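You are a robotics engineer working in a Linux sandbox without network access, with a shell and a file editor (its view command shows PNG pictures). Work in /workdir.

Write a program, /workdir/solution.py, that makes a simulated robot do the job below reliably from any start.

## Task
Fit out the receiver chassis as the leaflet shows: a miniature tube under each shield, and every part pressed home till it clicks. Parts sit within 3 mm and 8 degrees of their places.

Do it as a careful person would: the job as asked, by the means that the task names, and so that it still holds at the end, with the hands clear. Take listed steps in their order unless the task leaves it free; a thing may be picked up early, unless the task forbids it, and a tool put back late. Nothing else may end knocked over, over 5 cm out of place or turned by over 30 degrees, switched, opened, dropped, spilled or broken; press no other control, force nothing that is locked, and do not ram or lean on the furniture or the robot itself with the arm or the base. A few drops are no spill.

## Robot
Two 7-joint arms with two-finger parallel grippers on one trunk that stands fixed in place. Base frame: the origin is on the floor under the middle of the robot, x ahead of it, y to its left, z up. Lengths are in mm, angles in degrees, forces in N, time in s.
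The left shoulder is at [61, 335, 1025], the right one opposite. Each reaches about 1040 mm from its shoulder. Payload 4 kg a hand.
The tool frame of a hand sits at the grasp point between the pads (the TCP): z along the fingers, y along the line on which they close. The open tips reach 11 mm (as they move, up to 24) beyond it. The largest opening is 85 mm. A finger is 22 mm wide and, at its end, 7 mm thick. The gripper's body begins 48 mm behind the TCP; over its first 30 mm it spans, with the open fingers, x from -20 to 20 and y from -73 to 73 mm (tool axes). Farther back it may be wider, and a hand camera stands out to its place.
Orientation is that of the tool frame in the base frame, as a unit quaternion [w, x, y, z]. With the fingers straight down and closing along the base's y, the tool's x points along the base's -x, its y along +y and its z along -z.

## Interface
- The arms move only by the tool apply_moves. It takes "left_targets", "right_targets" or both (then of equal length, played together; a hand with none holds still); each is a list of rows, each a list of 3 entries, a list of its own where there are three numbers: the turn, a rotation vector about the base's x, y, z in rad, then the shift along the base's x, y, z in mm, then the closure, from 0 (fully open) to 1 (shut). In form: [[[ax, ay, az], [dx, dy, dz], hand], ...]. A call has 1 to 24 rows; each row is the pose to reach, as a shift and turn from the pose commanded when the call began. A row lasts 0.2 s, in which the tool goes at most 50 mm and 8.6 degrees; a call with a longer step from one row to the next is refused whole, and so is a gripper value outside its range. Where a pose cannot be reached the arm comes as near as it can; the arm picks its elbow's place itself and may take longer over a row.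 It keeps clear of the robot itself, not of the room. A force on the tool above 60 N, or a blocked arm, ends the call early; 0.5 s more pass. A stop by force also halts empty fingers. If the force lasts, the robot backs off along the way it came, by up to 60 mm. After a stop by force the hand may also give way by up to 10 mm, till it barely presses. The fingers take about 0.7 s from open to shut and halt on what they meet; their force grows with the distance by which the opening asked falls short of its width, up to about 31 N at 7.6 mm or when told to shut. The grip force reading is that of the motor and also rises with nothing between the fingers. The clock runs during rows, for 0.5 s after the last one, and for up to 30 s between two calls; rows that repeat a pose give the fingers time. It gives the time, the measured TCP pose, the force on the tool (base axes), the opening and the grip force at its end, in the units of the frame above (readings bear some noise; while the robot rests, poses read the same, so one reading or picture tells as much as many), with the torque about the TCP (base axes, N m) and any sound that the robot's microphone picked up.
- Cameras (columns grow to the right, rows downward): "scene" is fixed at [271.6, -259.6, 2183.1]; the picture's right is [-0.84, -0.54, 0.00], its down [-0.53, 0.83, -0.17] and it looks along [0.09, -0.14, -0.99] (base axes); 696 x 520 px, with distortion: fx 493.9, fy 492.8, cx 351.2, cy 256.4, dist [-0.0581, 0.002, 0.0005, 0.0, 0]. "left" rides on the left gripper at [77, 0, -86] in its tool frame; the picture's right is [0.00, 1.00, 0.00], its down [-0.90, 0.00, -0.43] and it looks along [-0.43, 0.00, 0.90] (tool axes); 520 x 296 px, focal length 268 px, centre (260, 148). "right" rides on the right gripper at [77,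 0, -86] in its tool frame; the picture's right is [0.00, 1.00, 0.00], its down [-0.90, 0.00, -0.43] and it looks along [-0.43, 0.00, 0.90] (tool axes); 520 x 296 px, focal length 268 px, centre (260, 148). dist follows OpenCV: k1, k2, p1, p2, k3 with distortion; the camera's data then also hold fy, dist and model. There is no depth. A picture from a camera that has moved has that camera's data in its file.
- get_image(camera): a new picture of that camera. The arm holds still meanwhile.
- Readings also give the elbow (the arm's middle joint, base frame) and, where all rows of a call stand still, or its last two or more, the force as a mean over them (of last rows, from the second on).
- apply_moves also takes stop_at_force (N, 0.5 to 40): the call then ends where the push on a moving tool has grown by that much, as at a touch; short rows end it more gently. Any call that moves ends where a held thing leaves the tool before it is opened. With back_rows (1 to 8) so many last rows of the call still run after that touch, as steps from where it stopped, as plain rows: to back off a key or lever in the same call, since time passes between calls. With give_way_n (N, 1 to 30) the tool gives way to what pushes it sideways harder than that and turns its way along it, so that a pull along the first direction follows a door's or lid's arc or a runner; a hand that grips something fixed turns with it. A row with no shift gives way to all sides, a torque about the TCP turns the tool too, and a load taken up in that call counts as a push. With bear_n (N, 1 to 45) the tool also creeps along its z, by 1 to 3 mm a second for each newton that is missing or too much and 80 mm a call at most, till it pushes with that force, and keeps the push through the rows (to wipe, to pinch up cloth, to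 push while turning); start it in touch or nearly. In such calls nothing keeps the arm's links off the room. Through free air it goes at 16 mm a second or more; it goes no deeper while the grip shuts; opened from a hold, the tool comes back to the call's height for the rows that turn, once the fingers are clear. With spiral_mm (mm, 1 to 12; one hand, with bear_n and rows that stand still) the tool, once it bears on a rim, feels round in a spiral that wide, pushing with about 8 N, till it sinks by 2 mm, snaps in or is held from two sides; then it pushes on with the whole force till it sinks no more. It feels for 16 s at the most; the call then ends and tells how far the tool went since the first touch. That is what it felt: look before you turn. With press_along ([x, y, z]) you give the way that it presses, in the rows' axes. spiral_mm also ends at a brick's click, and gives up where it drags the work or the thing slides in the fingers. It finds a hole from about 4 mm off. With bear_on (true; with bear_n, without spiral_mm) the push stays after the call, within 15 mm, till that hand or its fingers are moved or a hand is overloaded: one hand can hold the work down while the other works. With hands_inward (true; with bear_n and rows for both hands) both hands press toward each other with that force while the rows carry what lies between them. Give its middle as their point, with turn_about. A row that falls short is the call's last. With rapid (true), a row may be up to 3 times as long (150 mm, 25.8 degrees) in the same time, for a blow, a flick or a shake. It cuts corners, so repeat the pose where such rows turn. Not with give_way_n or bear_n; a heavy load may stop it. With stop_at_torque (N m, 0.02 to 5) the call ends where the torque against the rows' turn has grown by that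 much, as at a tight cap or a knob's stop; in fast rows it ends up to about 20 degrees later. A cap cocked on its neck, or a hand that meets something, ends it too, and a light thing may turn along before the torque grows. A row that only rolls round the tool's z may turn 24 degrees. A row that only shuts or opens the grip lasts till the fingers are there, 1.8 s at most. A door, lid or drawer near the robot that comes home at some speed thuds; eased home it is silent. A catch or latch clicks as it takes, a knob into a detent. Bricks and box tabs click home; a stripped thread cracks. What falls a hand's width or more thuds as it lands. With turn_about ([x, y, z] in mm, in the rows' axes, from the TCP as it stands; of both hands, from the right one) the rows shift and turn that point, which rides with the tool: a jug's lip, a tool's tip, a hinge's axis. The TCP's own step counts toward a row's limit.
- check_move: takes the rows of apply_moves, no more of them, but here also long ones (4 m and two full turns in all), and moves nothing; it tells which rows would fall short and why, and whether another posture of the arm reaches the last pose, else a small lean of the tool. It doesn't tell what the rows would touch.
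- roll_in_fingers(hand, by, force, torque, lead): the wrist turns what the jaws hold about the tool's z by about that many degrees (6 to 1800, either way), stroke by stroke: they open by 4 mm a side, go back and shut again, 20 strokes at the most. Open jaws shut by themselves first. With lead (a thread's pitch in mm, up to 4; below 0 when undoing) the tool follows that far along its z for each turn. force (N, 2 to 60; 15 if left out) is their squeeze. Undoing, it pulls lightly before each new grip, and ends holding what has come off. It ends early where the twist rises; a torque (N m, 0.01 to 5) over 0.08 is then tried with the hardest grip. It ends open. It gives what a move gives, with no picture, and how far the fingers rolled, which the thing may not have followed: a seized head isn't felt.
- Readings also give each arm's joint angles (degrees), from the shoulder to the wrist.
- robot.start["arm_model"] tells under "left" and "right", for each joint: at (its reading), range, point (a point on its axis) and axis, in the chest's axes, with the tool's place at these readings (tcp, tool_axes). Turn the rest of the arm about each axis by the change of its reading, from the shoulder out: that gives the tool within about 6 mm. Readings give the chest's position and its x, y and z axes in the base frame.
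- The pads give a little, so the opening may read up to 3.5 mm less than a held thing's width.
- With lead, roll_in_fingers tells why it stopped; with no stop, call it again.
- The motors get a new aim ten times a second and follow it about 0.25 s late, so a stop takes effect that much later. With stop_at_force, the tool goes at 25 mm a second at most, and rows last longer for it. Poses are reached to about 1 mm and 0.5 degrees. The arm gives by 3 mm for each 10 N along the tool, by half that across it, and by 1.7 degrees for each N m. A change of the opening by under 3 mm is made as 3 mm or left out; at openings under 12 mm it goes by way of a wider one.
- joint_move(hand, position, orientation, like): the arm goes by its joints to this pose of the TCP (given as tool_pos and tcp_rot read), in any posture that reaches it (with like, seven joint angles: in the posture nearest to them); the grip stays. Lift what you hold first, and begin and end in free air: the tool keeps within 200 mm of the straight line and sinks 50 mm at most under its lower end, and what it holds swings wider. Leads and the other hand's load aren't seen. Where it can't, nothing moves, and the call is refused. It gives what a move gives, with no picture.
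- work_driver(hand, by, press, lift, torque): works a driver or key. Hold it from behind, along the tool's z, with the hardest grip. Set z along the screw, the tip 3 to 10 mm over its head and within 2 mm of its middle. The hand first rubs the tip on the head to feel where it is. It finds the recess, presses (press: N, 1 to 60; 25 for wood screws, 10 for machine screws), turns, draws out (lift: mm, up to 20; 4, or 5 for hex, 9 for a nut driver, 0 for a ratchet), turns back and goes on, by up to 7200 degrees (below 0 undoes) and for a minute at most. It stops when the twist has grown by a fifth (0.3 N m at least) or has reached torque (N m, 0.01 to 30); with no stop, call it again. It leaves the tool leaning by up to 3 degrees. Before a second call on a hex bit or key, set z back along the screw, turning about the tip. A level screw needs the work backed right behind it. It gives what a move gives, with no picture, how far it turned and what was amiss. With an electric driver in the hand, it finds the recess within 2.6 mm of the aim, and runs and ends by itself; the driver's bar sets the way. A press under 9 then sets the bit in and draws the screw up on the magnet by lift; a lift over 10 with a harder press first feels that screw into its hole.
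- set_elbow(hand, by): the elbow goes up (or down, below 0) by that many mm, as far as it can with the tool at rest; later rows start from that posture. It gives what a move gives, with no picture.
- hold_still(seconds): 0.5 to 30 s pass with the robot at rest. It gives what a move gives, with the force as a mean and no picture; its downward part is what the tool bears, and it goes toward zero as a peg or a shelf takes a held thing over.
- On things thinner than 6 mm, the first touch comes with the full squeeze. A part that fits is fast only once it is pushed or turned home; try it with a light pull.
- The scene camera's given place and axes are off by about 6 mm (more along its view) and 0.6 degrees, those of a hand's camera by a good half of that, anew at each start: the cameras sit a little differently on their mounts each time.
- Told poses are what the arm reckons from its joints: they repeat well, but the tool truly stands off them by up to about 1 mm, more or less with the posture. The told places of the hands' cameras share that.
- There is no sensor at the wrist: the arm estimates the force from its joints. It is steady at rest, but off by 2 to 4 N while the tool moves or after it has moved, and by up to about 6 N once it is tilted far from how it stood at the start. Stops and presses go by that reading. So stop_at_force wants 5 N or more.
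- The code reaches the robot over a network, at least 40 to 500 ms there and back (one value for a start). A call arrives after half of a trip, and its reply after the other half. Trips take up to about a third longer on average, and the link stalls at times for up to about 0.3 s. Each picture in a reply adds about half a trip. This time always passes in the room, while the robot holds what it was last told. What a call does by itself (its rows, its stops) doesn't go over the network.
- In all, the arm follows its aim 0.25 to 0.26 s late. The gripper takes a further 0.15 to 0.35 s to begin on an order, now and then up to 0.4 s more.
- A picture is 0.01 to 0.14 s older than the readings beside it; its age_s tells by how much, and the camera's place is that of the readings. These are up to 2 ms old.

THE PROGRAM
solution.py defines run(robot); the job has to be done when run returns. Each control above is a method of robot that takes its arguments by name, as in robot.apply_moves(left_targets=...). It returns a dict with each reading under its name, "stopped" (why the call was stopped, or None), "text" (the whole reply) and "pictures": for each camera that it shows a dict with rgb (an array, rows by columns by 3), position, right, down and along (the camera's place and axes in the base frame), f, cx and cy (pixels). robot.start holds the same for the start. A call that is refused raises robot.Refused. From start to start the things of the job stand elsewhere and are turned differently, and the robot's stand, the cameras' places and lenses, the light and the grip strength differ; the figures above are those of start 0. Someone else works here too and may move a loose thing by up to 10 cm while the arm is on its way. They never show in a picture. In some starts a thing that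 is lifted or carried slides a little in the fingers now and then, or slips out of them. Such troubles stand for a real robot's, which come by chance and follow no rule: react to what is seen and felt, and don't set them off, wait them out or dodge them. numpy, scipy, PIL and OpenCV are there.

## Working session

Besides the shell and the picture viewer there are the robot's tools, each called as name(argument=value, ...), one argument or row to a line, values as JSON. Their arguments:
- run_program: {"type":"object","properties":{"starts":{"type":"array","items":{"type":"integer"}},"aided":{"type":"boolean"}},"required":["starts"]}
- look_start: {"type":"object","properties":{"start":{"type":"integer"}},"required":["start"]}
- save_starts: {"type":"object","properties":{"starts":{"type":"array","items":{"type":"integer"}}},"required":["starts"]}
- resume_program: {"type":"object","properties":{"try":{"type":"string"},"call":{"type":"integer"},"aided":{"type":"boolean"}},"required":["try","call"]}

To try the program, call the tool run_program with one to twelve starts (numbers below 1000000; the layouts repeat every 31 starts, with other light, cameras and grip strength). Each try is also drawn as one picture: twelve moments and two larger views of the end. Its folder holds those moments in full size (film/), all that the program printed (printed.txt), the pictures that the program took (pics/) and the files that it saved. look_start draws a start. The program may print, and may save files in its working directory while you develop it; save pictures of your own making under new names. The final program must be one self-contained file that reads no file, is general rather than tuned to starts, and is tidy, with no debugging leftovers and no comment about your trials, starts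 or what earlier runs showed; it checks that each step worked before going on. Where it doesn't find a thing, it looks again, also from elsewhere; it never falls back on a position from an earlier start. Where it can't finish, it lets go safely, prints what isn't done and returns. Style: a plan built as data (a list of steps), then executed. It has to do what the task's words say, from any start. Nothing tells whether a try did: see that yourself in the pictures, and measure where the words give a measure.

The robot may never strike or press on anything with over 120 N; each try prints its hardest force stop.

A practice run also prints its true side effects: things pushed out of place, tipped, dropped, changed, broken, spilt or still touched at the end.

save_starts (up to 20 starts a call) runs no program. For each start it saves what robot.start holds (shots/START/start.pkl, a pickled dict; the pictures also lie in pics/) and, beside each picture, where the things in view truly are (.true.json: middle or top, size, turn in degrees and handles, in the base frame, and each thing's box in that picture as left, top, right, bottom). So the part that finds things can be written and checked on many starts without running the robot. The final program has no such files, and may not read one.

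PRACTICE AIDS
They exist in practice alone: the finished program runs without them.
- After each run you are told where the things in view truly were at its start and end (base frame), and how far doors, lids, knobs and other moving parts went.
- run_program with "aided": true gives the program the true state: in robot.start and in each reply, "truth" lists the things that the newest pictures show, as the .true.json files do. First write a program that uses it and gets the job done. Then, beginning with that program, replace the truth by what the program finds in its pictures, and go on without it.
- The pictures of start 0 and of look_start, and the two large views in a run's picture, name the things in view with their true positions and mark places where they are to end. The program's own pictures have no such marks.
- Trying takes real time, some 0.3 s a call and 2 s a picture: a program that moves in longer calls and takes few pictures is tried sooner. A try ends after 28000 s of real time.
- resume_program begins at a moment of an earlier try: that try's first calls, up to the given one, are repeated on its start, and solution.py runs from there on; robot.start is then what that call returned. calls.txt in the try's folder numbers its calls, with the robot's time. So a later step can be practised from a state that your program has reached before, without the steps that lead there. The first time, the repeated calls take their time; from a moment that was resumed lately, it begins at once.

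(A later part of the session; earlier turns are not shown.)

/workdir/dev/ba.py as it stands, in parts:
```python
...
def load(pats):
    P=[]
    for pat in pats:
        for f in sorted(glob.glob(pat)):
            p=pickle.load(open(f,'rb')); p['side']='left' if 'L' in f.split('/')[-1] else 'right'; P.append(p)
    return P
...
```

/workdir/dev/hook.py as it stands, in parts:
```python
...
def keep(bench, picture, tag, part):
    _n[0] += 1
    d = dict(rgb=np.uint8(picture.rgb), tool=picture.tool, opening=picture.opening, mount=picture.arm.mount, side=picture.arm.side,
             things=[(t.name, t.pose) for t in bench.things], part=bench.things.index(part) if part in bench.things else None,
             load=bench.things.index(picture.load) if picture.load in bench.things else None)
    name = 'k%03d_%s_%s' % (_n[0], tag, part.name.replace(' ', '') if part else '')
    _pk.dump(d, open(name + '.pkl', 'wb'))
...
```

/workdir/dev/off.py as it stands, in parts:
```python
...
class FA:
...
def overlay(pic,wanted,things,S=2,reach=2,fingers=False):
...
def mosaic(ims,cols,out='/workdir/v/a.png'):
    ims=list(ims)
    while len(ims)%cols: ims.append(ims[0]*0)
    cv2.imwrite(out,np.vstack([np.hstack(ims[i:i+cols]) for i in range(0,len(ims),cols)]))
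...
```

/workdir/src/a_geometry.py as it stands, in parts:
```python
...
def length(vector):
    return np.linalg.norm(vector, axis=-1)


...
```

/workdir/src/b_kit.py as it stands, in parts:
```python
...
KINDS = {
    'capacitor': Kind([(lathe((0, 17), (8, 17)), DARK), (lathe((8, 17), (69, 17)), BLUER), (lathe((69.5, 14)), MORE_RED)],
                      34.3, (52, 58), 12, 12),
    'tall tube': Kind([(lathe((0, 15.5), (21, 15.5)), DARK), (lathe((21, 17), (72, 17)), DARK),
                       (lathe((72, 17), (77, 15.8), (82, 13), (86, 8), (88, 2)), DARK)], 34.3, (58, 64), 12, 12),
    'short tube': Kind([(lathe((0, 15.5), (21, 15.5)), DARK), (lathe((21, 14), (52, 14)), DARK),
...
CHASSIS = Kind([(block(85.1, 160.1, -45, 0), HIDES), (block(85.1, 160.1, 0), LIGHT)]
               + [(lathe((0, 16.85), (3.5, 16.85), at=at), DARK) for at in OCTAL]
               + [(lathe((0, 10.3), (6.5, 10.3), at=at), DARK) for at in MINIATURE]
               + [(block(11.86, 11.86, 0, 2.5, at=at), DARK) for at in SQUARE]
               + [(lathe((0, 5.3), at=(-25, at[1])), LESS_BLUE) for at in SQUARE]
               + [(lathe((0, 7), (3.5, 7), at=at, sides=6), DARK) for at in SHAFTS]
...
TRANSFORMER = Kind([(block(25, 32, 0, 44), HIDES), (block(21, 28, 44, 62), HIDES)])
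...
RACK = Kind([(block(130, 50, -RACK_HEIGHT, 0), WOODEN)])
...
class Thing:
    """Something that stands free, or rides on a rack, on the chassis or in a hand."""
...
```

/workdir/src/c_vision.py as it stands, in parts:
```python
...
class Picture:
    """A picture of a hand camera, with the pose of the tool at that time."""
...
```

run_program(
  starts=[56,57,58,59,60,61,62,63,64,65,66,67],
  aided=true,
)

```text
start 56: the program ran to its end; ended at 602 s after 385 calls; force stops 0; side effects: none; picture: runs/015_start56/film.png
truly, at the start (base frame, mm): filter capacitor middle [752.0, -369.0, 784.0], turned -88.0 degrees; tall glass tube middle [762.0, 139.0, 793.0], turned -92.0 degrees; short glass tube middle [754.0, -419.0, 782.0], turned -88.0 degrees; black metal tube middle [761.0, 89.0, 776.0], turned -92.0 degrees; red metal tube middle [709.0, 91.0, 776.0], turned -92.0 degrees; miniature tube middle [606.0, 144.0, 775.0], turned -92.0 degrees; tube shield middle [605.0, 94.0, 783.0], turned -92.0 degrees; miniature tube middle [657.0, 92.0, 775.0], turned -92.0 degrees; tube shield middle [658.0, 142.0, 783.0], turned -92.0 degrees; miniature tube middle [599.0, -425.0, 775.0], turned -88.0 degrees; tube shield middle [597.0, -375.0, 783.0], turned -88.0 degrees; miniature tube middle [648.0, -373.0, 775.0], turned -88.0 degrees; tube shield middle [650.0, -423.0, 783.0], turned -88.0 degrees; red coil can middle [700.0, -371.0, 777.0], turned -88.0 degrees; yellow coil can middle [710.0, 141.0, 777.0], turned -92.0 degrees; green coil can middle [702.0, -421.0, 777.0], turned -88.0 degrees
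truly, at the end (base frame, mm): filter capacitor middle [712.0, -113.0, 821.0], turned -90.0 degrees; tall glass tube middle [712.0, -160.0, 830.0], turned -90.0 degrees; short glass tube middle [712.0, -207.0, 819.0], turned -90.0 degrees; black metal tube middle [712.0, -253.0, 813.0], turned -90.0 degrees; red metal tube middle [712.0, -299.0, 813.0], turned -87.0 degrees; miniature tube middle [656.0, -297.0, 815.0], turned -92.0 degrees; tube shield middle [656.0, -33.0, 816.0], turned -90.0 degrees; miniature tube middle [656.0, -33.0, 815.0], turned -90.0 degrees; tube shield middle [656.0, -297.0, 816.0], turned -90.0 degrees; miniature tube middle [656.0, -209.0, 815.0], turned -90.0 degrees; tube shield middle [656.0, -121.0, 816.0], turned -90.0 degrees; miniature tube middle [656.0, -121.0, 815.0], turned -90.0 degrees; tube shield middle [656.0, -209.0, 816.0], turned -90.0 degrees; red coil can middle [656.0, -77.0, 813.0], turned -90.0 degrees; yellow coil can middle [656.0, -165.0, 813.0], turned -90.0 degrees; green coil can middle [656.0, -253.0, 813.0], turned -90.0 degrees
done 19

start 57: the program ran to its end; ended at 547 s after 390 calls; force stops 0; side effects: none; picture: runs/015_start57/film.png
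truly, at the start (base frame, mm): filter capacitor middle [764.0, -408.0, 784.0], turned -81.0 degrees; tall glass tube middle [767.0, 105.0, 793.0], turned -91.0 degrees; short glass tube middle [772.0, -458.0, 782.0], turned -81.0 degrees; black metal tube middle [766.0, 55.0, 776.0], turned -91.0 degrees; red metal tube middle [714.0, 56.0, 776.0], turned -91.0 degrees; miniature tube middle [612.0, 109.0, 775.0], turned -91.0 degrees; tube shield middle [610.0, 59.0, 783.0], turned -91.0 degrees; miniature tube middle [662.0, 57.0, 775.0], turned -91.0 degrees; tube shield middle [664.0, 107.0, 783.0], turned -91.0 degrees; miniature tube middle [618.0, -483.0, 775.0], turned -81.0 degrees; tube shield middle [610.0, -434.0, 783.0], turned -81.0 degrees; miniature tube middle [661.0, -425.0, 775.0], turned -81.0 degrees; tube shield middle [669.0, -475.0, 783.0], turned -81.0 degrees; red coil can middle [712.0, -417.0, 777.0], turned -81.0 degrees; yellow coil can middle [715.0, 106.0, 777.0], turned -91.0 degrees; green coil can middle [721.0, -466.0, 777.0], turned -81.0 degrees
truly, at the end (base frame, mm): filter capacitor middle [712.0, -113.0, 821.0], turned -91.0 degrees; tall glass tube middle [712.0, -160.0, 830.0], turned -90.0 degrees; short glass tube middle [712.0, -207.0, 819.0], turned -90.0 degrees; black metal tube middle [712.0, -253.0, 813.0], turned -91.0 degrees; red metal tube middle [712.0, -299.0, 813.0], turned -90.0 degrees; miniature tube middle [611.0, 109.0, 775.0], turned -91.0 degrees; tube shield middle [656.0, -33.0, 816.0], turned -90.0 degrees; miniature tube middle [656.0, -33.0, 815.0], turned -90.0 degrees; tube shield middle [656.0, -121.0, 816.0], turned -90.0 degrees; miniature tube middle [656.0, -297.0, 815.0], turned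 -90.0 degrees; tube shield middle [656.0, -209.0, 816.0], turned -90.0 degrees; miniature tube middle [656.0, -209.0, 815.0], turned -90.0 degrees; tube shield middle [656.0, -297.0, 816.0], turned -90.0 degrees; red coil can middle [656.0, -77.0, 813.0], turned -90.0 degrees; yellow coil can middle [656.0, -165.0, 813.0], turned -90.0 degrees; green coil can middle [656.0, -253.0, 813.0], turned -90.0 degrees
Not done: miniature tube the miniature tube is not where it was 228.5
done 18

start 58: the program ran to its end; ended at 638 s after 388 calls; force stops 0; side effects: none; picture: runs/015_start58/film.png
truly, at the start (base frame, mm): filter capacitor middle [795.0, -465.0, 784.0], turned -110.0 degrees; tall glass tube middle [747.0, 140.0, 793.0], turned -91.0 degrees; short glass tube middle [778.0, -512.0, 782.0], turned -110.0 degrees; black metal tube middle [746.0, 90.0, 776.0], turned -91.0 degrees; red metal tube middle [694.0, 90.0, 776.0], turned -91.0 degrees; miniature tube middle [591.0, 142.0, 775.0], turned -91.0 degrees; tube shield middle [590.0, 92.0, 783.0], turned -91.0 degrees; miniature tube middle [642.0, 91.0, 775.0], turned -91.0 degrees; tube shield middle [643.0, 141.0, 783.0], turned -91.0 degrees; miniature tube middle [631.0, -458.0, 775.0], turned -110.0 degrees; tube shield middle [649.0, -411.0, 783.0], turned -110.0 degrees; miniature tube middle [697.0, -429.0, 775.0], turned -110.0 degrees; tube shield middle [680.0, -476.0, 783.0], turned -110.0 degrees; red coil can middle [746.0, -447.0, 777.0], turned -110.0 degrees; yellow coil can middle [695.0, 140.0, 777.0], turned -91.0 degrees; green coil can middle [729.0, -494.0, 777.0], turned -110.0 degrees
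truly, at the end (base frame, mm): filter capacitor middle [712.0, -114.0, 821.0], turned -91.0 degrees; tall glass tube middle [712.0, -160.0, 830.0], turned -90.0 degrees; short glass tube middle [712.0, -207.0, 819.0], turned -89.0 degrees; black metal tube middle [712.0, -253.0, 813.0], turned -91.0 degrees; red metal tube middle [712.0, -299.0, 813.0], turned -90.0 degrees; miniature tube middle [656.0, -121.0, 815.0], turned -90.0 degrees; tube shield middle [656.0, -33.0, 816.0], turned -90.0 degrees; miniature tube middle [656.0, -33.0, 815.0], turned -91.0 degrees; tube shield middle [656.0, -121.0, 816.0], turned -90.0 degrees; miniature tube middle [656.0, -297.0, 815.0], turned -90.0 degrees; tube shield middle [656.0, -209.0, 816.0], turned -89.0 degrees; miniature tube middle [656.0, -209.0, 815.0], turned -90.0 degrees; tube shield middle [656.0, -297.0, 816.0], turned -89.0 degrees; red coil can middle [656.0, -77.0, 813.0], turned -89.0 degrees; yellow coil can middle [656.0, -165.0, 813.0], turned -89.0 degrees; green coil can middle [656.0, -253.0, 813.0], turned -89.0 degrees
done 19

start 59: the program ran to its end; ended at 584 s after 388 calls; force stops 0; side effects: none; picture: runs/015_start59/film.png
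truly, at the start (base frame, mm): filter capacitor middle [789.0, -406.0, 784.0], turned -90.0 degrees; tall glass tube middle [784.0, 143.0, 793.0], turned -90.0 degrees; short glass tube middle [789.0, -456.0, 782.0], turned -90.0 degrees; black metal tube middle [783.0, 93.0, 776.0], turned -90.0 degrees; red metal tube middle [731.0, 93.0, 776.0], turned -90.0 degrees; miniature tube middle [628.0, 144.0, 775.0], turned -90.0 degrees; tube shield middle [627.0, 94.0, 783.0], turned -90.0 degrees; miniature tube middle [679.0, 93.0, 775.0], turned -90.0 degrees; tube shield middle [680.0, 143.0, 783.0], turned -90.0 degrees; miniature tube middle [633.0, -455.0, 775.0], turned -90.0 degrees; tube shield middle [633.0, -405.0, 783.0], turned -90.0 degrees; miniature tube middle [685.0, -406.0, 775.0], turned -90.0 degrees; tube shield middle [685.0, -456.0, 783.0], turned -90.0 degrees; red coil can middle [737.0, -406.0, 777.0], turned -90.0 degrees; yellow coil can middle [732.0, 143.0, 777.0], turned -90.0 degrees; green coil can middle [737.0, -456.0, 777.0], turned -90.0 degrees
truly, at the end (base frame, mm): filter capacitor middle [712.0, -113.0, 821.0], turned -93.0 degrees; tall glass tube middle [712.0, -160.0, 830.0], turned -87.0 degrees; short glass tube middle [712.0, -207.0, 819.0], turned -90.0 degrees; black metal tube middle [712.0, -253.0, 813.0], turned -90.0 degrees; red metal tube middle [712.0, -299.0, 813.0], turned -91.0 degrees; miniature tube middle [656.0, -121.0, 815.0], turned -90.0 degrees; tube shield middle [656.0, -33.0, 816.0], turned -90.0 degrees; miniature tube middle [656.0, -33.0, 815.0], turned -90.0 degrees; tube shield middle [656.0, -121.0, 816.0], turned -90.0 degrees; miniature tube middle [656.0, -297.0, 815.0], turned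 -90.0 degrees; tube shield middle [656.0, -209.0, 816.0], turned -90.0 degrees; miniature tube middle [656.0, -209.0, 815.0], turned -91.0 degrees; tube shield middle [656.0, -297.0, 816.0], turned -90.0 degrees; red coil can middle [656.0, -77.0, 813.0], turned -90.0 degrees; yellow coil can middle [656.0, -165.0, 813.0], turned -90.0 degrees; green coil can middle [656.0, -253.0, 813.0], turned -90.0 degrees
done 19

start 60: the program ran to its end; ended at 591 s after 388 calls; force stops 0; side effects: none; picture: runs/015_start60/film.png
truly, at the start (base frame, mm): filter capacitor middle [777.0, -417.0, 784.0], turned -101.0 degrees; tall glass tube middle [803.0, 139.0, 793.0], turned -90.0 degrees; short glass tube middle [768.0, -466.0, 782.0], turned -101.0 degrees; black metal tube middle [803.0, 89.0, 776.0], turned -90.0 degrees; red metal tube middle [751.0, 89.0, 776.0], turned -90.0 degrees; miniature tube middle [647.0, 140.0, 775.0], turned -90.0 degrees; tube shield middle [647.0, 90.0, 783.0], turned -90.0 degrees; miniature tube middle [699.0, 89.0, 775.0], turned -90.0 degrees; tube shield middle [699.0, 139.0, 783.0], turned -90.0 degrees; miniature tube middle [614.0, -436.0, 775.0], turned -101.0 degrees; tube shield middle [624.0, -387.0, 783.0], turned -101.0 degrees; miniature tube middle [675.0, -397.0, 775.0], turned -101.0 degrees; tube shield middle [665.0, -446.0, 783.0], turned -101.0 degrees; red coil can middle [726.0, -407.0, 777.0], turned -101.0 degrees; yellow coil can middle [751.0, 139.0, 777.0], turned -90.0 degrees; green coil can middle [717.0, -456.0, 777.0], turned -101.0 degrees
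truly, at the end (base frame, mm): filter capacitor middle [712.0, -114.0, 822.0], turned -91.0 degrees; tall glass tube middle [712.0, -160.0, 830.0], turned -90.0 degrees; short glass tube middle [712.0, -207.0, 819.0], turned -90.0 degrees; black metal tube middle [712.0, -253.0, 813.0], turned -91.0 degrees; red metal tube middle [712.0, -299.0, 813.0], turned -90.0 degrees; miniature tube middle [656.0, -121.0, 815.0], turned -90.0 degrees; tube shield middle [656.0, -33.0, 816.0], turned -90.0 degrees; miniature tube middle [656.0, -33.0, 815.0], turned -90.0 degrees; tube shield middle [656.0, -121.0, 816.0], turned -90.0 degrees; miniature tube middle [656.0, -297.0, 815.0], turned -90.0 degrees; tube shield middle [656.0, -209.0, 816.0], turned -90.0 degrees; miniature tube middle [656.0, -209.0, 815.0], turned -90.0 degrees; tube shield middle [656.0, -297.0, 816.0], turned -90.0 degrees; red coil can middle [656.0, -77.0, 813.0], turned -90.0 degrees; yellow coil can middle [656.0, -165.0, 813.0], turned -90.0 degrees; green coil can middle [656.0, -253.0, 813.0], turned -89.0 degrees
done 19

start 61: the program ran to its end; ended at 548 s after 396 calls; force stops 0; side effects: none; picture: runs/015_start61/film.png
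truly, at the start (base frame, mm): filter capacitor middle [763.0, -422.0, 784.0], turned -102.0 degrees; tall glass tube middle [785.0, 131.0, 793.0], turned -82.0 degrees; short glass tube middle [752.0, -471.0, 782.0], turned -102.0 degrees; black metal tube middle [792.0, 81.0, 776.0], turned -82.0 degrees; red metal tube middle [741.0, 74.0, 776.0], turned -82.0 degrees; miniature tube middle [631.0, 110.0, 775.0], turned -82.0 degrees; tube shield middle [638.0, 60.0, 783.0], turned -82.0 degrees; miniature tube middle [689.0, 67.0, 775.0], turned -82.0 degrees; tube shield middle [682.0, 117.0, 783.0], turned -82.0 degrees; miniature tube middle [600.0, -439.0, 775.0], turned -102.0 degrees; tube shield middle [610.0, -390.0, 783.0], turned -102.0 degrees; miniature tube middle [661.0, -401.0, 775.0], turned -102.0 degrees; tube shield middle [651.0, -450.0, 783.0], turned -102.0 degrees; red coil can middle [712.0, -411.0, 777.0], turned -102.0 degrees; yellow coil can middle [734.0, 124.0, 777.0], turned -82.0 degrees; green coil can middle [702.0, -460.0, 777.0], turned -102.0 degrees
truly, at the end (base frame, mm): filter capacitor middle [712.0, -114.0, 822.0], turned -90.0 degrees; tall glass tube middle [712.0, -160.0, 830.0], turned -90.0 degrees; short glass tube middle [712.0, -207.0, 819.0], turned -90.0 degrees; black metal tube middle [712.0, -253.0, 813.0], turned -90.0 degrees; red metal tube middle [712.0, -299.0, 813.0], turned -90.0 degrees; miniature tube middle [656.0, -121.0, 815.0], turned -90.0 degrees; tube shield middle [656.0, -33.0, 816.0], turned -90.0 degrees; tube shield middle [656.0, -121.0, 816.0], turned -90.0 degrees; miniature tube middle [656.0, -297.0, 815.0], turned -90.0 degrees; tube shield middle [656.0, -209.0, 816.0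], turned -90.0 degrees; miniature tube middle [656.0, -209.0, 815.0], turned -90.0 degrees; tube shield middle [656.0, -297.0, 816.0], turned -90.0 degrees; red coil can middle [656.0, -77.0, 813.0], turned -90.0 degrees; yellow coil can middle [656.0, -165.0, 813.0], turned -90.0 degrees; green coil can middle [656.0, -253.0, 813.0], turned -91.0 degrees; fluted knob middle [602.0, -255.0, 802.0], turned -90.0 degrees
done 19

start 62: the program ran to its end; ended at 550 s after 393 calls; force stops 0; side effects: none; picture: runs/015_start62/film.png
truly, at the start (base frame, mm): filter capacitor middle [782.0, -393.0, 784.0], turned -92.0 degrees; tall glass tube middle [802.0, 130.0, 793.0], turned -93.0 degrees; short glass tube middle [780.0, -443.0, 782.0], turned -92.0 degrees; black metal tube middle [799.0, 80.0, 776.0], turned -93.0 degrees; red metal tube middle [747.0, 83.0, 776.0], turned -93.0 degrees; miniature tube middle [646.0, 138.0, 775.0], turned -93.0 degrees; tube shield middle [643.0, 88.0, 783.0], turned -93.0 degrees; miniature tube middle [695.0, 85.0, 775.0], turned -93.0 degrees; tube shield middle [698.0, 135.0, 783.0], turned -93.0 degrees; miniature tube middle [624.0, -436.0, 775.0], turned -92.0 degrees; tube shield middle [626.0, -386.0, 783.0], turned -92.0 degrees; miniature tube middle [678.0, -388.0, 775.0], turned -92.0 degrees; tube shield middle [676.0, -438.0, 783.0], turned -92.0 degrees; red coil can middle [730.0, -391.0, 777.0], turned -92.0 degrees; yellow coil can middle [750.0, 132.0, 777.0], turned -93.0 degrees; green coil can middle [728.0, -441.0, 777.0], turned -92.0 degrees
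truly, at the end (base frame, mm): filter capacitor middle [712.0, -113.0, 821.0], turned -90.0 degrees; tall glass tube middle [712.0, -160.0, 830.0], turned -89.0 degrees; short glass tube middle [712.0, -207.0, 819.0], turned -90.0 degrees; black metal tube middle [712.0, -253.0, 813.0], turned -91.0 degrees; red metal tube middle [712.0, -299.0, 813.0], turned -90.0 degrees; miniature tube middle [656.0, -121.0, 815.0], turned -89.0 degrees; tube shield middle [656.0, -33.0, 816.0], turned -91.0 degrees; miniature tube middle [656.0, -33.0, 815.0], turned -91.0 degrees; tube shield middle [656.0, -121.0, 816.0], turned -91.0 degrees; miniature tube middle [656.0, -297.0, 815.0], turned -90.0 degrees; tube shield middle [656.0, -209.0, 816.0], turned -90.0 degrees; miniature tube middle [656.0, -209.0, 815.0], turned -90.0 degrees; tube shield middle [656.0, -297.0, 816.0], turned -90.0 degrees; red coil can middle [656.0, -77.0, 813.0], turned -90.0 degrees; yellow coil can middle [656.0, -165.0, 813.0], turned -91.0 degrees; green coil can middle [656.0, -253.0, 813.0], turned -91.0 degrees
done 19

start 63: the program ran to its end; ended at 558 s after 401 calls; force stops 0; side effects: none; picture: runs/015_start63/film.png
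truly, at the start (base frame, mm): filter capacitor middle [785.0, -427.0, 784.0], turned -94.0 degrees; tall glass tube middle [785.0, 93.0, 793.0], turned -102.0 degrees; short glass tube middle [781.0, -477.0, 782.0], turned -94.0 degrees; black metal tube middle [774.0, 44.0, 776.0], turned -102.0 degrees; red metal tube middle [723.0, 55.0, 776.0], turned -102.0 degrees; miniature tube middle [632.0, 126.0, 775.0], turned -102.0 degrees; tube shield middle [621.0, 78.0, 783.0], turned -102.0 degrees; miniature tube middle [672.0, 66.0, 775.0], turned -102.0 degrees; tube shield middle [683.0, 115.0, 783.0], turned -102.0 degrees; miniature tube middle [626.0, -465.0, 775.0], turned -94.0 degrees; tube shield middle [629.0, -415.0, 783.0], turned -94.0 degrees; miniature tube middle [681.0, -419.0, 775.0], turned -94.0 degrees; tube shield middle [678.0, -469.0, 783.0], turned -94.0 degrees; red coil can middle [733.0, -423.0, 777.0], turned -94.0 degrees; yellow coil can middle [734.0, 104.0, 777.0], turned -102.0 degrees; green coil can middle [729.0, -473.0, 777.0], turned -94.0 degrees
truly, at the end (base frame, mm): filter capacitor middle [712.0, -113.0, 821.0], turned -90.0 degrees; tall glass tube middle [712.0, -160.0, 830.0], turned -90.0 degrees; short glass tube middle [712.0, -207.0, 819.0], turned -90.0 degrees; black metal tube middle [712.0, -253.0, 813.0], turned -90.0 degrees; red metal tube middle [712.0, -299.0, 813.0], turned -91.0 degrees; miniature tube middle [656.0, -121.0, 815.0], turned -90.0 degrees; tube shield middle [656.0, -33.0, 816.0], turned -90.0 degrees; miniature tube middle [656.0, -33.0, 815.0], turned -90.0 degrees; tube shield middle [656.0, -121.0, 816.0], turned -90.0 degrees; miniature tube middle [656.0, -297.0, 815.0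], turned -90.0 degrees; tube shield middle [656.0, -209.0, 816.0], turned -90.0 degrees; miniature tube middle [656.0, -209.0, 815.0], turned -90.0 degrees; tube shield middle [656.0, -297.0, 816.0], turned -90.0 degrees; red coil can middle [656.0, -77.0, 813.0], turned -90.0 degrees; yellow coil can middle [656.0, -165.0, 813.0], turned -90.0 degrees; green coil can middle [656.0, -253.0, 813.0], turned -91.0 degrees
done 19

start 64: the program ran to its end; ended at 604 s after 396 calls; force stops 0; side effects: none; picture: runs/015_start64/film.png
truly, at the start (base frame, mm): filter capacitor middle [749.0, -386.0, 784.0], turned -78.0 degrees; tall glass tube middle [759.0, 138.0, 793.0], turned -85.0 degrees; short glass tube middle [760.0, -435.0, 782.0], turned -78.0 degrees; black metal tube middle [763.0, 88.0, 776.0], turned -85.0 degrees; red metal tube middle [711.0, 83.0, 776.0], turned -85.0 degrees; miniature tube middle [603.0, 124.0, 775.0], turned -85.0 degrees; tube shield middle [607.0, 75.0, 783.0], turned -85.0 degrees; miniature tube middle [659.0, 79.0, 775.0], turned -85.0 degrees; tube shield middle [655.0, 129.0, 783.0], turned -85.0 degrees; miniature tube middle [607.0, -468.0, 775.0], turned -78.0 degrees; tube shield middle [597.0, -419.0, 783.0], turned -78.0 degrees; miniature tube middle [647.0, -408.0, 775.0], turned -78.0 degrees; tube shield middle [658.0, -457.0, 783.0], turned -78.0 degrees; red coil can middle [698.0, -397.0, 777.0], turned -78.0 degrees; yellow coil can middle [707.0, 133.0, 777.0], turned -85.0 degrees; green coil can middle [709.0, -446.0, 777.0], turned -78.0 degrees
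truly, at the end (base frame, mm): filter capacitor middle [712.0, -113.0, 821.0], turned -90.0 degrees; tall glass tube middle [712.0, -160.0, 830.0], turned -89.0 degrees; short glass tube middle [712.0, -207.0, 819.0], turned -90.0 degrees; black metal tube middle [712.0, -253.0, 813.0], turned -90.0 degrees; red metal tube middle [712.0, -299.0, 813.0], turned -89.0 degrees; miniature tube middle [656.0, -121.0, 815.0], turned -90.0 degrees; tube shield middle [656.0, -33.0, 816.0], turned -89.0 degrees; miniature tube middle [656.0, -33.0, 815.0], turned -91.0 degrees; tube shield middle [656.0, -121.0, 816.0], turned -90.0 degrees; miniature tube middle [656.0, -297.0, 815.0], turned -90.0 degrees; tube shield middle [656.0, -209.0, 816.0], turned -90.0 degrees; miniature tube middle [656.0, -209.0, 815.0], turned -90.0 degrees; tube shield middle [656.0, -297.0, 816.0], turned -90.0 degrees; red coil can middle [656.0, -77.0, 813.0], turned -90.0 degrees; yellow coil can middle [656.0, -165.0, 813.0], turned -90.0 degrees; green coil can middle [656.0, -253.0, 813.0], turned -89.0 degrees
done 19

start 65: the program ran to its end; ended at 648 s after 380 calls; force stops 0; side effects: none; picture: runs/015_start65/film.png
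truly, at the start (base frame, mm): filter capacitor middle [771.0, -397.0, 784.0], turned -71.0 degrees; tall glass tube middle [758.0, 125.0, 793.0], turned -86.0 degrees; short glass tube middle [788.0, -444.0, 782.0], turned -71.0 degrees; black metal tube middle [761.0, 75.0, 776.0], turned -86.0 degrees; red metal tube middle [710.0, 71.0, 776.0], turned -86.0 degrees; miniature tube middle [602.0, 114.0, 775.0], turned -86.0 degrees; tube shield middle [606.0, 64.0, 783.0], turned -86.0 degrees; miniature tube middle [658.0, 68.0, 775.0], turned -86.0 degrees; tube shield middle [654.0, 118.0, 783.0], turned -86.0 degrees; miniature tube middle [641.0, -496.0, 775.0], turned -71.0 degrees; tube shield middle [624.0, -448.0, 783.0], turned -71.0 degrees; miniature tube middle [673.0, -431.0, 775.0], turned -71.0 degrees; tube shield middle [690.0, -478.0, 783.0], turned -71.0 degrees; red coil can middle [722.0, -414.0, 777.0], turned -71.0 degrees; yellow coil can middle [706.0, 121.0, 777.0], turned -86.0 degrees; green coil can middle [739.0, -461.0, 777.0], turned -71.0 degrees
truly, at the end (base frame, mm): filter capacitor middle [712.0, -113.0, 821.0], turned -90.0 degrees; tall glass tube middle [712.0, -160.0, 830.0], turned -90.0 degrees; short glass tube middle [712.0, -207.0, 819.0], turned -91.0 degrees; black metal tube middle [712.0, -253.0, 813.0], turned -90.0 degrees; red metal tube middle [712.0, -299.0, 813.0], turned -95.0 degrees; miniature tube middle [656.0, -121.0, 815.0], turned -90.0 degrees; tube shield middle [630.0, 86.0, 767.0], turned -50.0 degrees; miniature tube middle [656.0, -33.0, 815.0], turned -90.0 degrees; tube shield middle [656.0, -121.0, 816.0], turned -88.0 degrees; miniature tube middle [656.0, -297.0, 815.0], turned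 -90.0 degrees; tube shield middle [656.0, -209.0, 816.0], turned -90.0 degrees; miniature tube middle [656.0, -209.0, 815.0], turned -89.0 degrees; tube shield middle [656.0, -297.0, 816.0], turned -89.0 degrees; red coil can middle [656.0, -77.0, 813.0], turned -90.0 degrees; yellow coil can middle [656.0, -165.0, 813.0], turned -90.0 degrees; green coil can middle [656.0, -253.0, 813.0], turned -89.0 degrees
Not done: shield the right arm stopped: stopped in row 5 (right hand): the held thing l 370.1
done 18

start 66: the program ran to its end; ended at 597 s after 387 calls; force stops 0; side effects: none; picture: runs/015_start66/film.png
truly, at the start (base frame, mm): filter capacitor middle [784.0, -404.0, 784.0], turned -76.0 degrees; tall glass tube middle [784.0, 94.0, 793.0], turned -95.0 degrees; short glass tube middle [797.0, -452.0, 782.0], turned -76.0 degrees; black metal tube middle [780.0, 44.0, 776.0], turned -95.0 degrees; red metal tube middle [728.0, 49.0, 776.0], turned -95.0 degrees; miniature tube middle [629.0, 107.0, 775.0], turned -95.0 degrees; tube shield middle [625.0, 57.0, 783.0], turned -95.0 degrees; miniature tube middle [676.0, 53.0, 775.0], turned -95.0 degrees; tube shield middle [680.0, 103.0, 783.0], turned -95.0 degrees; miniature tube middle [646.0, -491.0, 775.0], turned -76.0 degrees; tube shield middle [633.0, -442.0, 783.0], turned -76.0 degrees; miniature tube middle [683.0, -430.0, 775.0], turned -76.0 degrees; tube shield middle [696.0, -478.0, 783.0], turned -76.0 degrees; red coil can middle [734.0, -417.0, 777.0], turned -76.0 degrees; yellow coil can middle [732.0, 98.0, 777.0], turned -95.0 degrees; green coil can middle [746.0, -465.0, 777.0], turned -76.0 degrees
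truly, at the end (base frame, mm): filter capacitor middle [712.0, -113.0, 821.0], turned -90.0 degrees; tall glass tube middle [712.0, -160.0, 830.0], turned -90.0 degrees; short glass tube middle [712.0, -207.0, 819.0], turned -91.0 degrees; black metal tube middle [712.0, -253.0, 813.0], turned -91.0 degrees; red metal tube middle [712.0, -299.0, 813.0], turned -90.0 degrees; miniature tube middle [656.0, -121.0, 815.0], turned -90.0 degrees; tube shield middle [656.0, -33.0, 816.0], turned -89.0 degrees; miniature tube middle [656.0, -33.0, 815.0], turned -90.0 degrees; tube shield middle [656.0, -121.0, 816.0], turned -90.0 degrees; miniature tube middle [656.0, -297.0, 815.0], turned -90.0 degrees; tube shield middle [656.0, -209.0, 816.0], turned -90.0 degrees; miniature tube middle [656.0, -209.0, 815.0], turned -90.0 degrees; tube shield middle [656.0, -297.0, 816.0], turned -90.0 degrees; red coil can middle [656.0, -77.0, 813.0], turned -89.0 degrees; yellow coil can middle [656.0, -165.0, 813.0], turned -89.0 degrees; green coil can middle [656.0, -253.0, 813.0], turned -89.0 degrees
done 19

start 67: the program ran to its end; ended at 577 s after 385 calls; force stops 0; side effects: none; picture: runs/015_start67/film.png
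truly, at the start (base frame, mm): filter capacitor middle [796.0, -369.0, 784.0], turned -83.0 degrees; tall glass tube middle [767.0, 103.0, 793.0], turned -87.0 degrees; short glass tube middle [802.0, -419.0, 782.0], turned -83.0 degrees; black metal tube middle [770.0, 53.0, 776.0], turned -87.0 degrees; red metal tube middle [718.0, 50.0, 776.0], turned -87.0 degrees; miniature tube middle [612.0, 94.0, 775.0], turned -87.0 degrees; tube shield middle [614.0, 44.0, 783.0], turned -87.0 degrees; miniature tube middle [666.0, 47.0, 775.0], turned -87.0 degrees; tube shield middle [664.0, 97.0, 783.0], turned -87.0 degrees; miniature tube middle [647.0, -437.0, 775.0], turned -83.0 degrees; tube shield middle [641.0, -387.0, 783.0], turned -83.0 degrees; miniature tube middle [693.0, -381.0, 775.0], turned -83.0 degrees; tube shield middle [698.0, -431.0, 783.0], turned -83.0 degrees; red coil can middle [744.0, -375.0, 777.0], turned -83.0 degrees; yellow coil can middle [715.0, 100.0, 777.0], turned -87.0 degrees; green coil can middle [750.0, -425.0, 777.0], turned -83.0 degrees
truly, at the end (base frame, mm): filter capacitor middle [712.0, -114.0, 821.0], turned -91.0 degrees; tall glass tube middle [712.0, -160.0, 830.0], turned -90.0 degrees; short glass tube middle [712.0, -207.0, 819.0], turned -90.0 degrees; black metal tube middle [712.0, -253.0, 813.0], turned -91.0 degrees; red metal tube middle [712.0, -299.0, 813.0], turned -89.0 degrees; tube shield middle [656.0, -33.0, 816.0], turned -90.0 degrees; miniature tube middle [656.0, -33.0, 815.0], turned -90.0 degrees; tube shield middle [656.0, -121.0, 816.0], turned -90.0 degrees; miniature tube middle [656.0, -297.0, 815.0], turned -90.0 degrees; tube shield middle [656.0, -209.0, 816.0], turned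 -90.0 degrees; miniature tube middle [656.0, -209.0, 815.0], turned -90.0 degrees; tube shield middle [656.0, -297.0, 816.0], turned -90.0 degrees; red coil can middle [656.0, -77.0, 813.0], turned -90.0 degrees; yellow coil can middle [656.0, -165.0, 813.0], turned -90.0 degrees; green coil can middle [656.0, -253.0, 813.0], turned -90.0 degrees; fluted knob middle [602.0, -255.0, 802.0], turned -90.0 degrees
done 19
```

```bash
cd /workdir; python3 dev/slides.py runs/015_start* | grep -v "shield yaw" | sed 's/np.float64//g' | cut -c1-150; grep -h "top\|!!" runs/015_*/log.txt | cut -c1-120; grep -B1 FAIL runs/015_start57/log.txt; grep -B8 -A4 "FAIL" runs/015_start65/calls.log | cut -c1-150; ls runs/015_start57/*fail* runs/015_start65/*fail*; grep -h "^take" runs/01[25]_*/log.txt | python3 -c "
import sys,re,collections,numpy as np
d=collections.defaultdict(list)
for l in sys.stdin:
    m=re.match(r'take (.*) (left|right) (\S+) \[(.*?)\] (\S+) \[(.*?)\]',l); d[m.group(1)].append((float(m.group(3)),float(m.group(5)),np.hypot(*[float(x) for x in m.group(6).split()][:2])))
for k,v in d.items():
    v=np.array(v); print(k,len(v),'rack min',v[:,0].min(),'seen',np.percentile(v[:,1],[0,5,50]).round(2),'shift',np.percentile(v[:,2],[50,95,100]).round(1))
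"
```

```text
== runs/015_start56
  slide red can [-0.1  0.4  3.8] tilt 0.0 first [-1.9 -0.5 30.9] [(30.9), (34.8), (34.5), (34.7)]
== runs/015_start57
== runs/015_start58
== runs/015_start59
  slide capacitor [-1.6 -0.1  1.6] tilt 0.0 first [-12.9  -0.3  45. ] [(45.0), (44.3), (46.1), (46.6)]
  slide green can [ 0.1 -0.3  2.4] tilt 1.0 first [-3.9  0.1 31.9] [(31.9), (31.2), (34.4), (34.3)]
== runs/015_start60
== runs/015_start61
== runs/015_start62
== runs/015_start63
  slide miniature tube [-0.5  0.2 -1.1] tilt 2.0 first [-4.  -0.4 25.3] [(25.3), (23.7), (23.7), (24.2)]
== runs/015_start64
== runs/015_start65
  slide yellow can [-1.1 -0.5  2.3] tilt 1.0 first [-10.5   0.5  32.4] [(32.4), (35.6), (35.4), (34.7)]
== runs/015_start66
== runs/015_start67
      !! 368.70 stopped in row 5 (right hand): the held thing left the tool; the commanded pose is now the measured one 
FAIL the right arm stopped: stopped in row 5 (right hand): the held thing left the tool; the commanded pose is now the m
take miniature tube right 1.00 [-0.1 0.8 0.3] 0.35 [-0.4 -0.4 -0.0] [43.2 54.5 0.0 54.0 12.1 61.0 -49.3]
FAIL the miniature tube is not where it was
r t=364.0 n=7 {'stop_at_force': 8} p=[602.6  62.9 809.1] op=31.9 gf=0.0 F=[-0.1  0.2  0.5] None None
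r t=365.6 n=1 {} p=[602.6  63.1 809.6] op=24.3 gf=43.5 F=[0.  0.3 0.6] None None
#   gripped 24.3
r t=366.7 n=1 {} p=[602.3  62.6 815.2] op=24.3 gf=43.9 F=[-0.1 -0.8 -1. ] None None
      T tube shield c=[605.  64. 789.] tilt=0 yaw=-86.0 rel=[-1.5 -0.3 26.3]
r t=368.7 n=7 {} p=[631.6   5.1 917.8] op=0.0 gf=34.5 F=[ 0.3 -0.1  0.4] stopped in row 5 (right hand): the held thing left the tool; the commanded po
      T tube shield c=[630.  86. 767.] tilt=90 yaw=-50.0 rel=[ -1.1 -76.7 153. ]
      T tube shield c=[657. 120. 783.] tilt=0 yaw=-82.0 rel=[ 38.1 -99.6 143.7]
# FAIL the right arm stopped: stopped in row 5 (right hand): the held thing left the tool; the commanded pose is now the measured one
r t=372.4 n=1 {} p=[631.6   5.3 917.9] op=32.7 gf=0.2 F=[ 0.2 -0.2  0.5] None None
r t=373.9 n=2 {} p=[631.2   5.2 960.5] op=32.7 gf=0.0 F=[ 0.8 -0.6 -0.8] None None
r t=375.5 n=4 {} p=[ 647.6 -101.3  996.1] op=85.1 gf=0.1 F=[ 1.  -0.9  0. ] None None
r t=378.2 n=5 {} p=[ 648.8 -301.1  997.5] op=85.1 gf=0.2 F=[-0.1 -1.3  0.2] None None
runs/015_start57/k014_fail_.pkl
runs/015_start65/k020_fail_.pkl
capacitor 24 rack min 1.0 seen [0.84 0.86 0.97] shift [0.2 0.6 0.7]
tall tube 24 rack min 1.0 seen [0.6  0.62 0.76] shift [0.7 1.  1.3]
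short tube 24 rack min 0.97 seen [0.58 0.66 0.83] shift [0.5 0.9 1.1]
black tube 24 rack min 1.0 seen [0.58 0.59 0.68] shift [0.5 0.6 0.7]
red tube 24 rack min 0.96 seen [0.46 0.48 0.55] shift [1.2 1.5 1.5]
miniature tube 96 rack min 0.99 seen [0.35 0.58 0.74] shift [0.5 2.1 2.8]
shield 96 rack min 0.98 seen [0.46 0.54 0.7 ] shift [0.4 0.9 3.5]
red can 24 rack min 0.94 seen [0.46 0.53 0.57] shift [0.3 0.4 0.4]
yellow can 24 rack min 0.99 seen [0.89 0.92 0.95] shift [0.3 0.5 0.6]
green can 24 rack min 0.94 seen [0.46 0.47 0.57] shift [0.4 0.8 0.8]
knob 72 rack min 0.17 seen [0.44 0.55 0.58] shift [0.1 0.3 4. ]
```

```bash
cd /workdir && cat >> dev/off.py <<'EOF'
def loadk(f):
    d=pickle.load(open(f,'rb')); arm=FA(); arm.mount=d['mount']; arm.pose=d['tool']; arm.opening=d['opening']; arm.side=d['side']
    K=dict(KINDS,chassis=CHASSIS,transformer=TRANSFORMER,rack=RACK)
    things=[Thing(n,K[n],p) for n,p in d['things']]
    arm.load=things[d['load']] if d['load'] is not None else None
    pic=Picture(dict(rgb=d['rgb'],f=d.get('f') or focal(f,d['side']),cx=260,cy=148),arm)
    if 'centre' in d: pic.centre=d['centre']
    return pic,things,(things[d['part']] if d['part'] is not None else None)
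import json,os
def focal(f,side):
    return json.load(open(sorted(glob.glob(os.path.dirname(f)+'/pics/*%s*.json'%side))[0]))['f']
EOF
ls runs/015_start57/pics | head -4; cat runs/015_start57/pics/$(ls runs/015_start57/pics | grep json | head -1) | head -c 600; echo
sed -i "s/d = dict(rgb=np.uint8(picture.rgb),/d = dict(f=picture.focal, centre=picture.centre, rgb=np.uint8(picture.rgb),/" dev/hook.py
for d in runs/01[25]_*; do grep "^take" $d/log.txt | grep -n "" | python3 -c "
import sys,re,numpy as np,glob
looks=sorted(glob.glob('$d/k*_look_*'))
for l in sys.stdin:
    m=re.match(r'(\d+):take (.*) (left|right) (\S+) \[(.*?)\] (\S+) \[(.*?)\]',l)
    s=np.hypot(*[float(x) for x in m.group(7).split()][:2])
    if float(m.group(4))<0.8 or float(m.group(6))<0.45 or s>2.2: print(looks[int(m.group(1))-1],m.group(4),m.group(6),m.group(7))
"; done
```

```text
000_left.json
000_left.png
000_right.json
000_right.png
{"position": [453.6, 117.2, 1107.2], "right": [-0.0007, 1.0, -0.002], "down": [0.9019, 0.0015, 0.4319], "along": [0.4319, -0.0016, -0.9019], "f": 268.3, "cx": 260.0, "cy": 148.0, "age_s": 0.023}
runs/012_start47/k016_look_miniaturetube.pkl 1.00 0.65 -2.5 -0.7 0.0
runs/012_start49/k016_look_miniaturetube.pkl 1.00 0.78 -2.2 -0.4 0.0
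runs/012_start50/k016_look_miniaturetube.pkl 0.99 0.82 -2.6 -0.9 0.0
runs/012_start51/k016_look_miniaturetube.pkl 1.00 0.67 -2.2 0.1 0.0
runs/012_start51/k049_look_knob.pkl 0.17 0.44 0.4 4.0 -0.0
runs/012_start52/k016_look_miniaturetube.pkl 0.99 0.86 -2.4 -0.2 0.0
runs/015_start57/k013_look_miniaturetube.pkl 1.00 0.35 -0.4 -0.4 -0.0
runs/015_start65/k023_look_shield.pkl 1.00 0.80 2.7 2.2 -0.0
```

```bash
cd /workdir && cat > dev/t10.py <<'EOF'
exec(open('/workdir/dev/off.py').read())
ims=[]
for f in sys.argv[1:]:
    pic,things,part=loadk(f)
    rack=min([t for t in things if t.name=='rack'],key=lambda t:length(t.position-part.position))
    ims.append(overlay(pic,[part,rack],things,S=2))
mosaic([cv2.resize(i,None,fx=.8,fy=.8,interpolation=cv2.INTER_AREA) for i in ims],2)
EOF
python3 dev/t10.py runs/012_start47/k016_look* runs/012_start51/k049_look* runs/015_start57/k013_look* runs/015_start65/k021_over*  2>&1 | tail -1;  python3 dev/t10.py runs/012_start47/k016_look* runs/012_start51/k049_look* runs/015_start57/k013_look* runs/015_start65/k023_look*
```

```text
AttributeError: 'NoneType' object has no attribute 'position'
```

View /workdir/v/a.png

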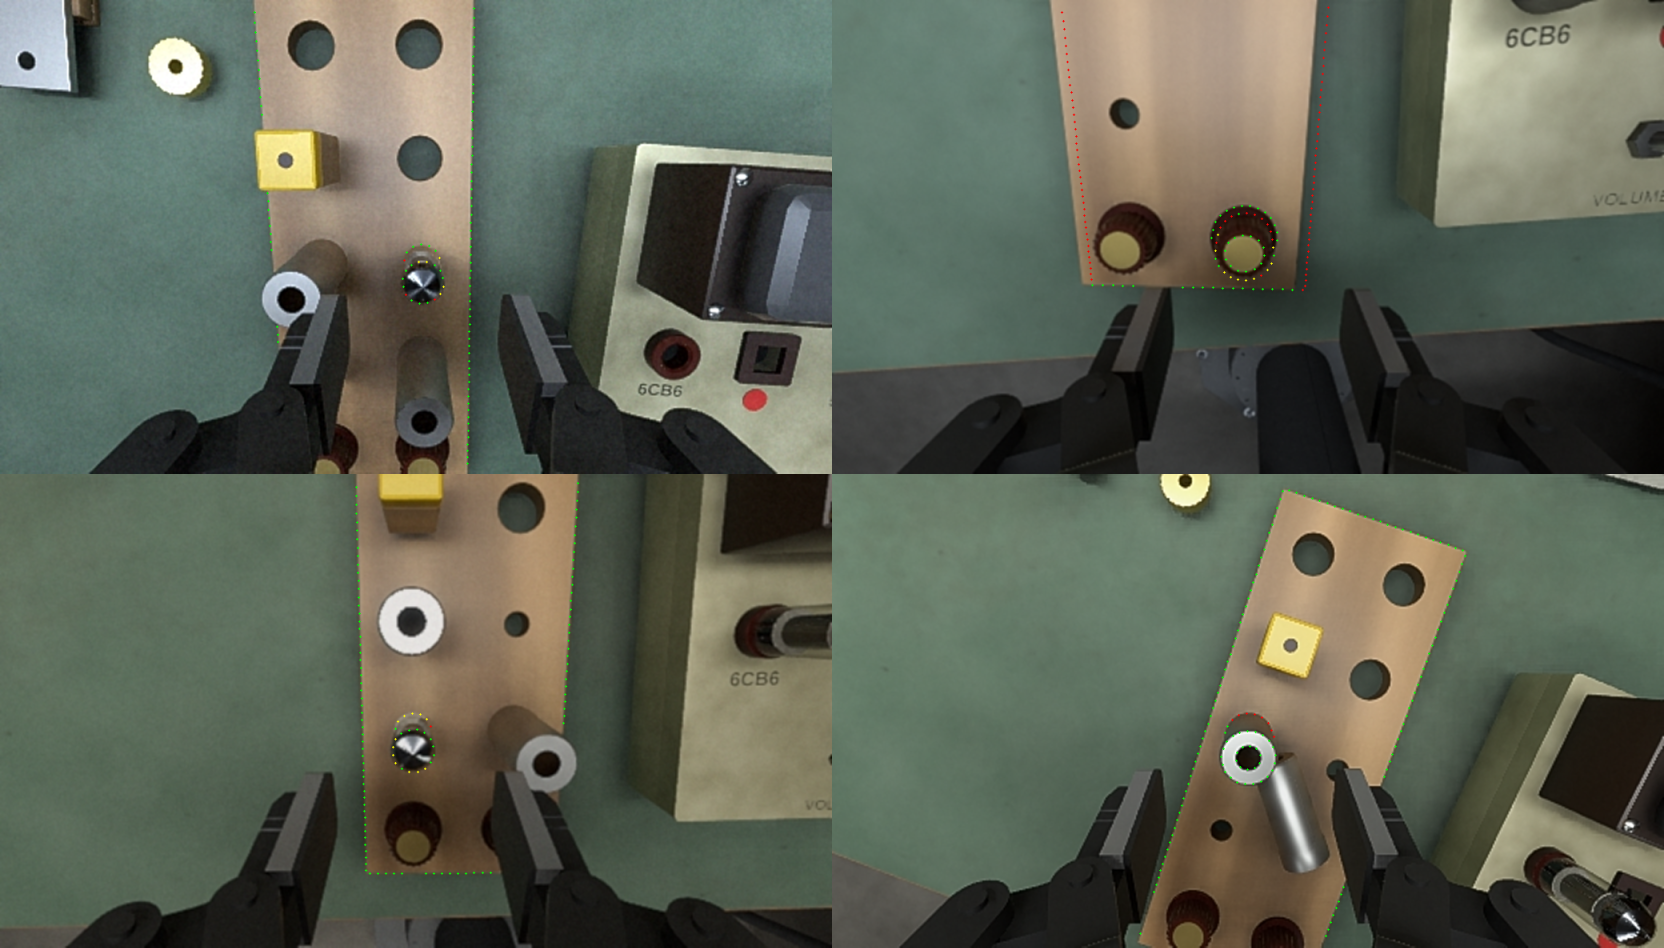

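```bash
cd /workdir && python3 - <<'EOF'
import json,glob,cv2,numpy as np
f=sorted(glob.glob('shots/0/*/*.true.json')+glob.glob('shots/0/*.true.json'))
print(f)
d=json.load(open([x for x in f if 'scene' in x][0]))
t=d if isinstance(d,list) else d.get('things',d)
print(t[0]); print([x['name'] for x in t]); print({k:v for k,v in d.items() if k!='things'} if isinstance(d,dict) else '')
ims=[]
for s in range(0,12):
    im=cv2.imread(glob.glob('shots/%d/pics/*scene.png'%s)[0])
    M=cv2.getRotationMatrix2D((290,150),-33+180*0,1)
    ims.append(im[0:330,60:560])
cv2.imwrite('v/a.png',np.vstack([np.hstack(ims[i:i+4]) for i in range(0,12,4)]))
EOF
```

```text
['shots/0/pics/000_left.true.json', 'shots/0/pics/000_right.true.json', 'shots/0/pics/000_scene.true.json']
{'name': 'filter capacitor', 'centre': [782.0, -393.0, 784.0], 'size': [34.0, 34.0, 82.0], 'yaw': -92.0, 'tilt': 0, 'foot_top_z': [743.0, 825.0], 'box': [219, 199, 236, 217]}
['filter capacitor', 'tall glass tube', 'short glass tube', 'black metal tube', 'red metal tube', 'miniature tube', 'tube shield', 'miniature tube', 'tube shield', 'miniature tube', 'tube shield', 'miniature tube', 'tube shield', 'red coil can', 'yellow coil can', 'green coil can']
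{'time_s': 0.0}
```

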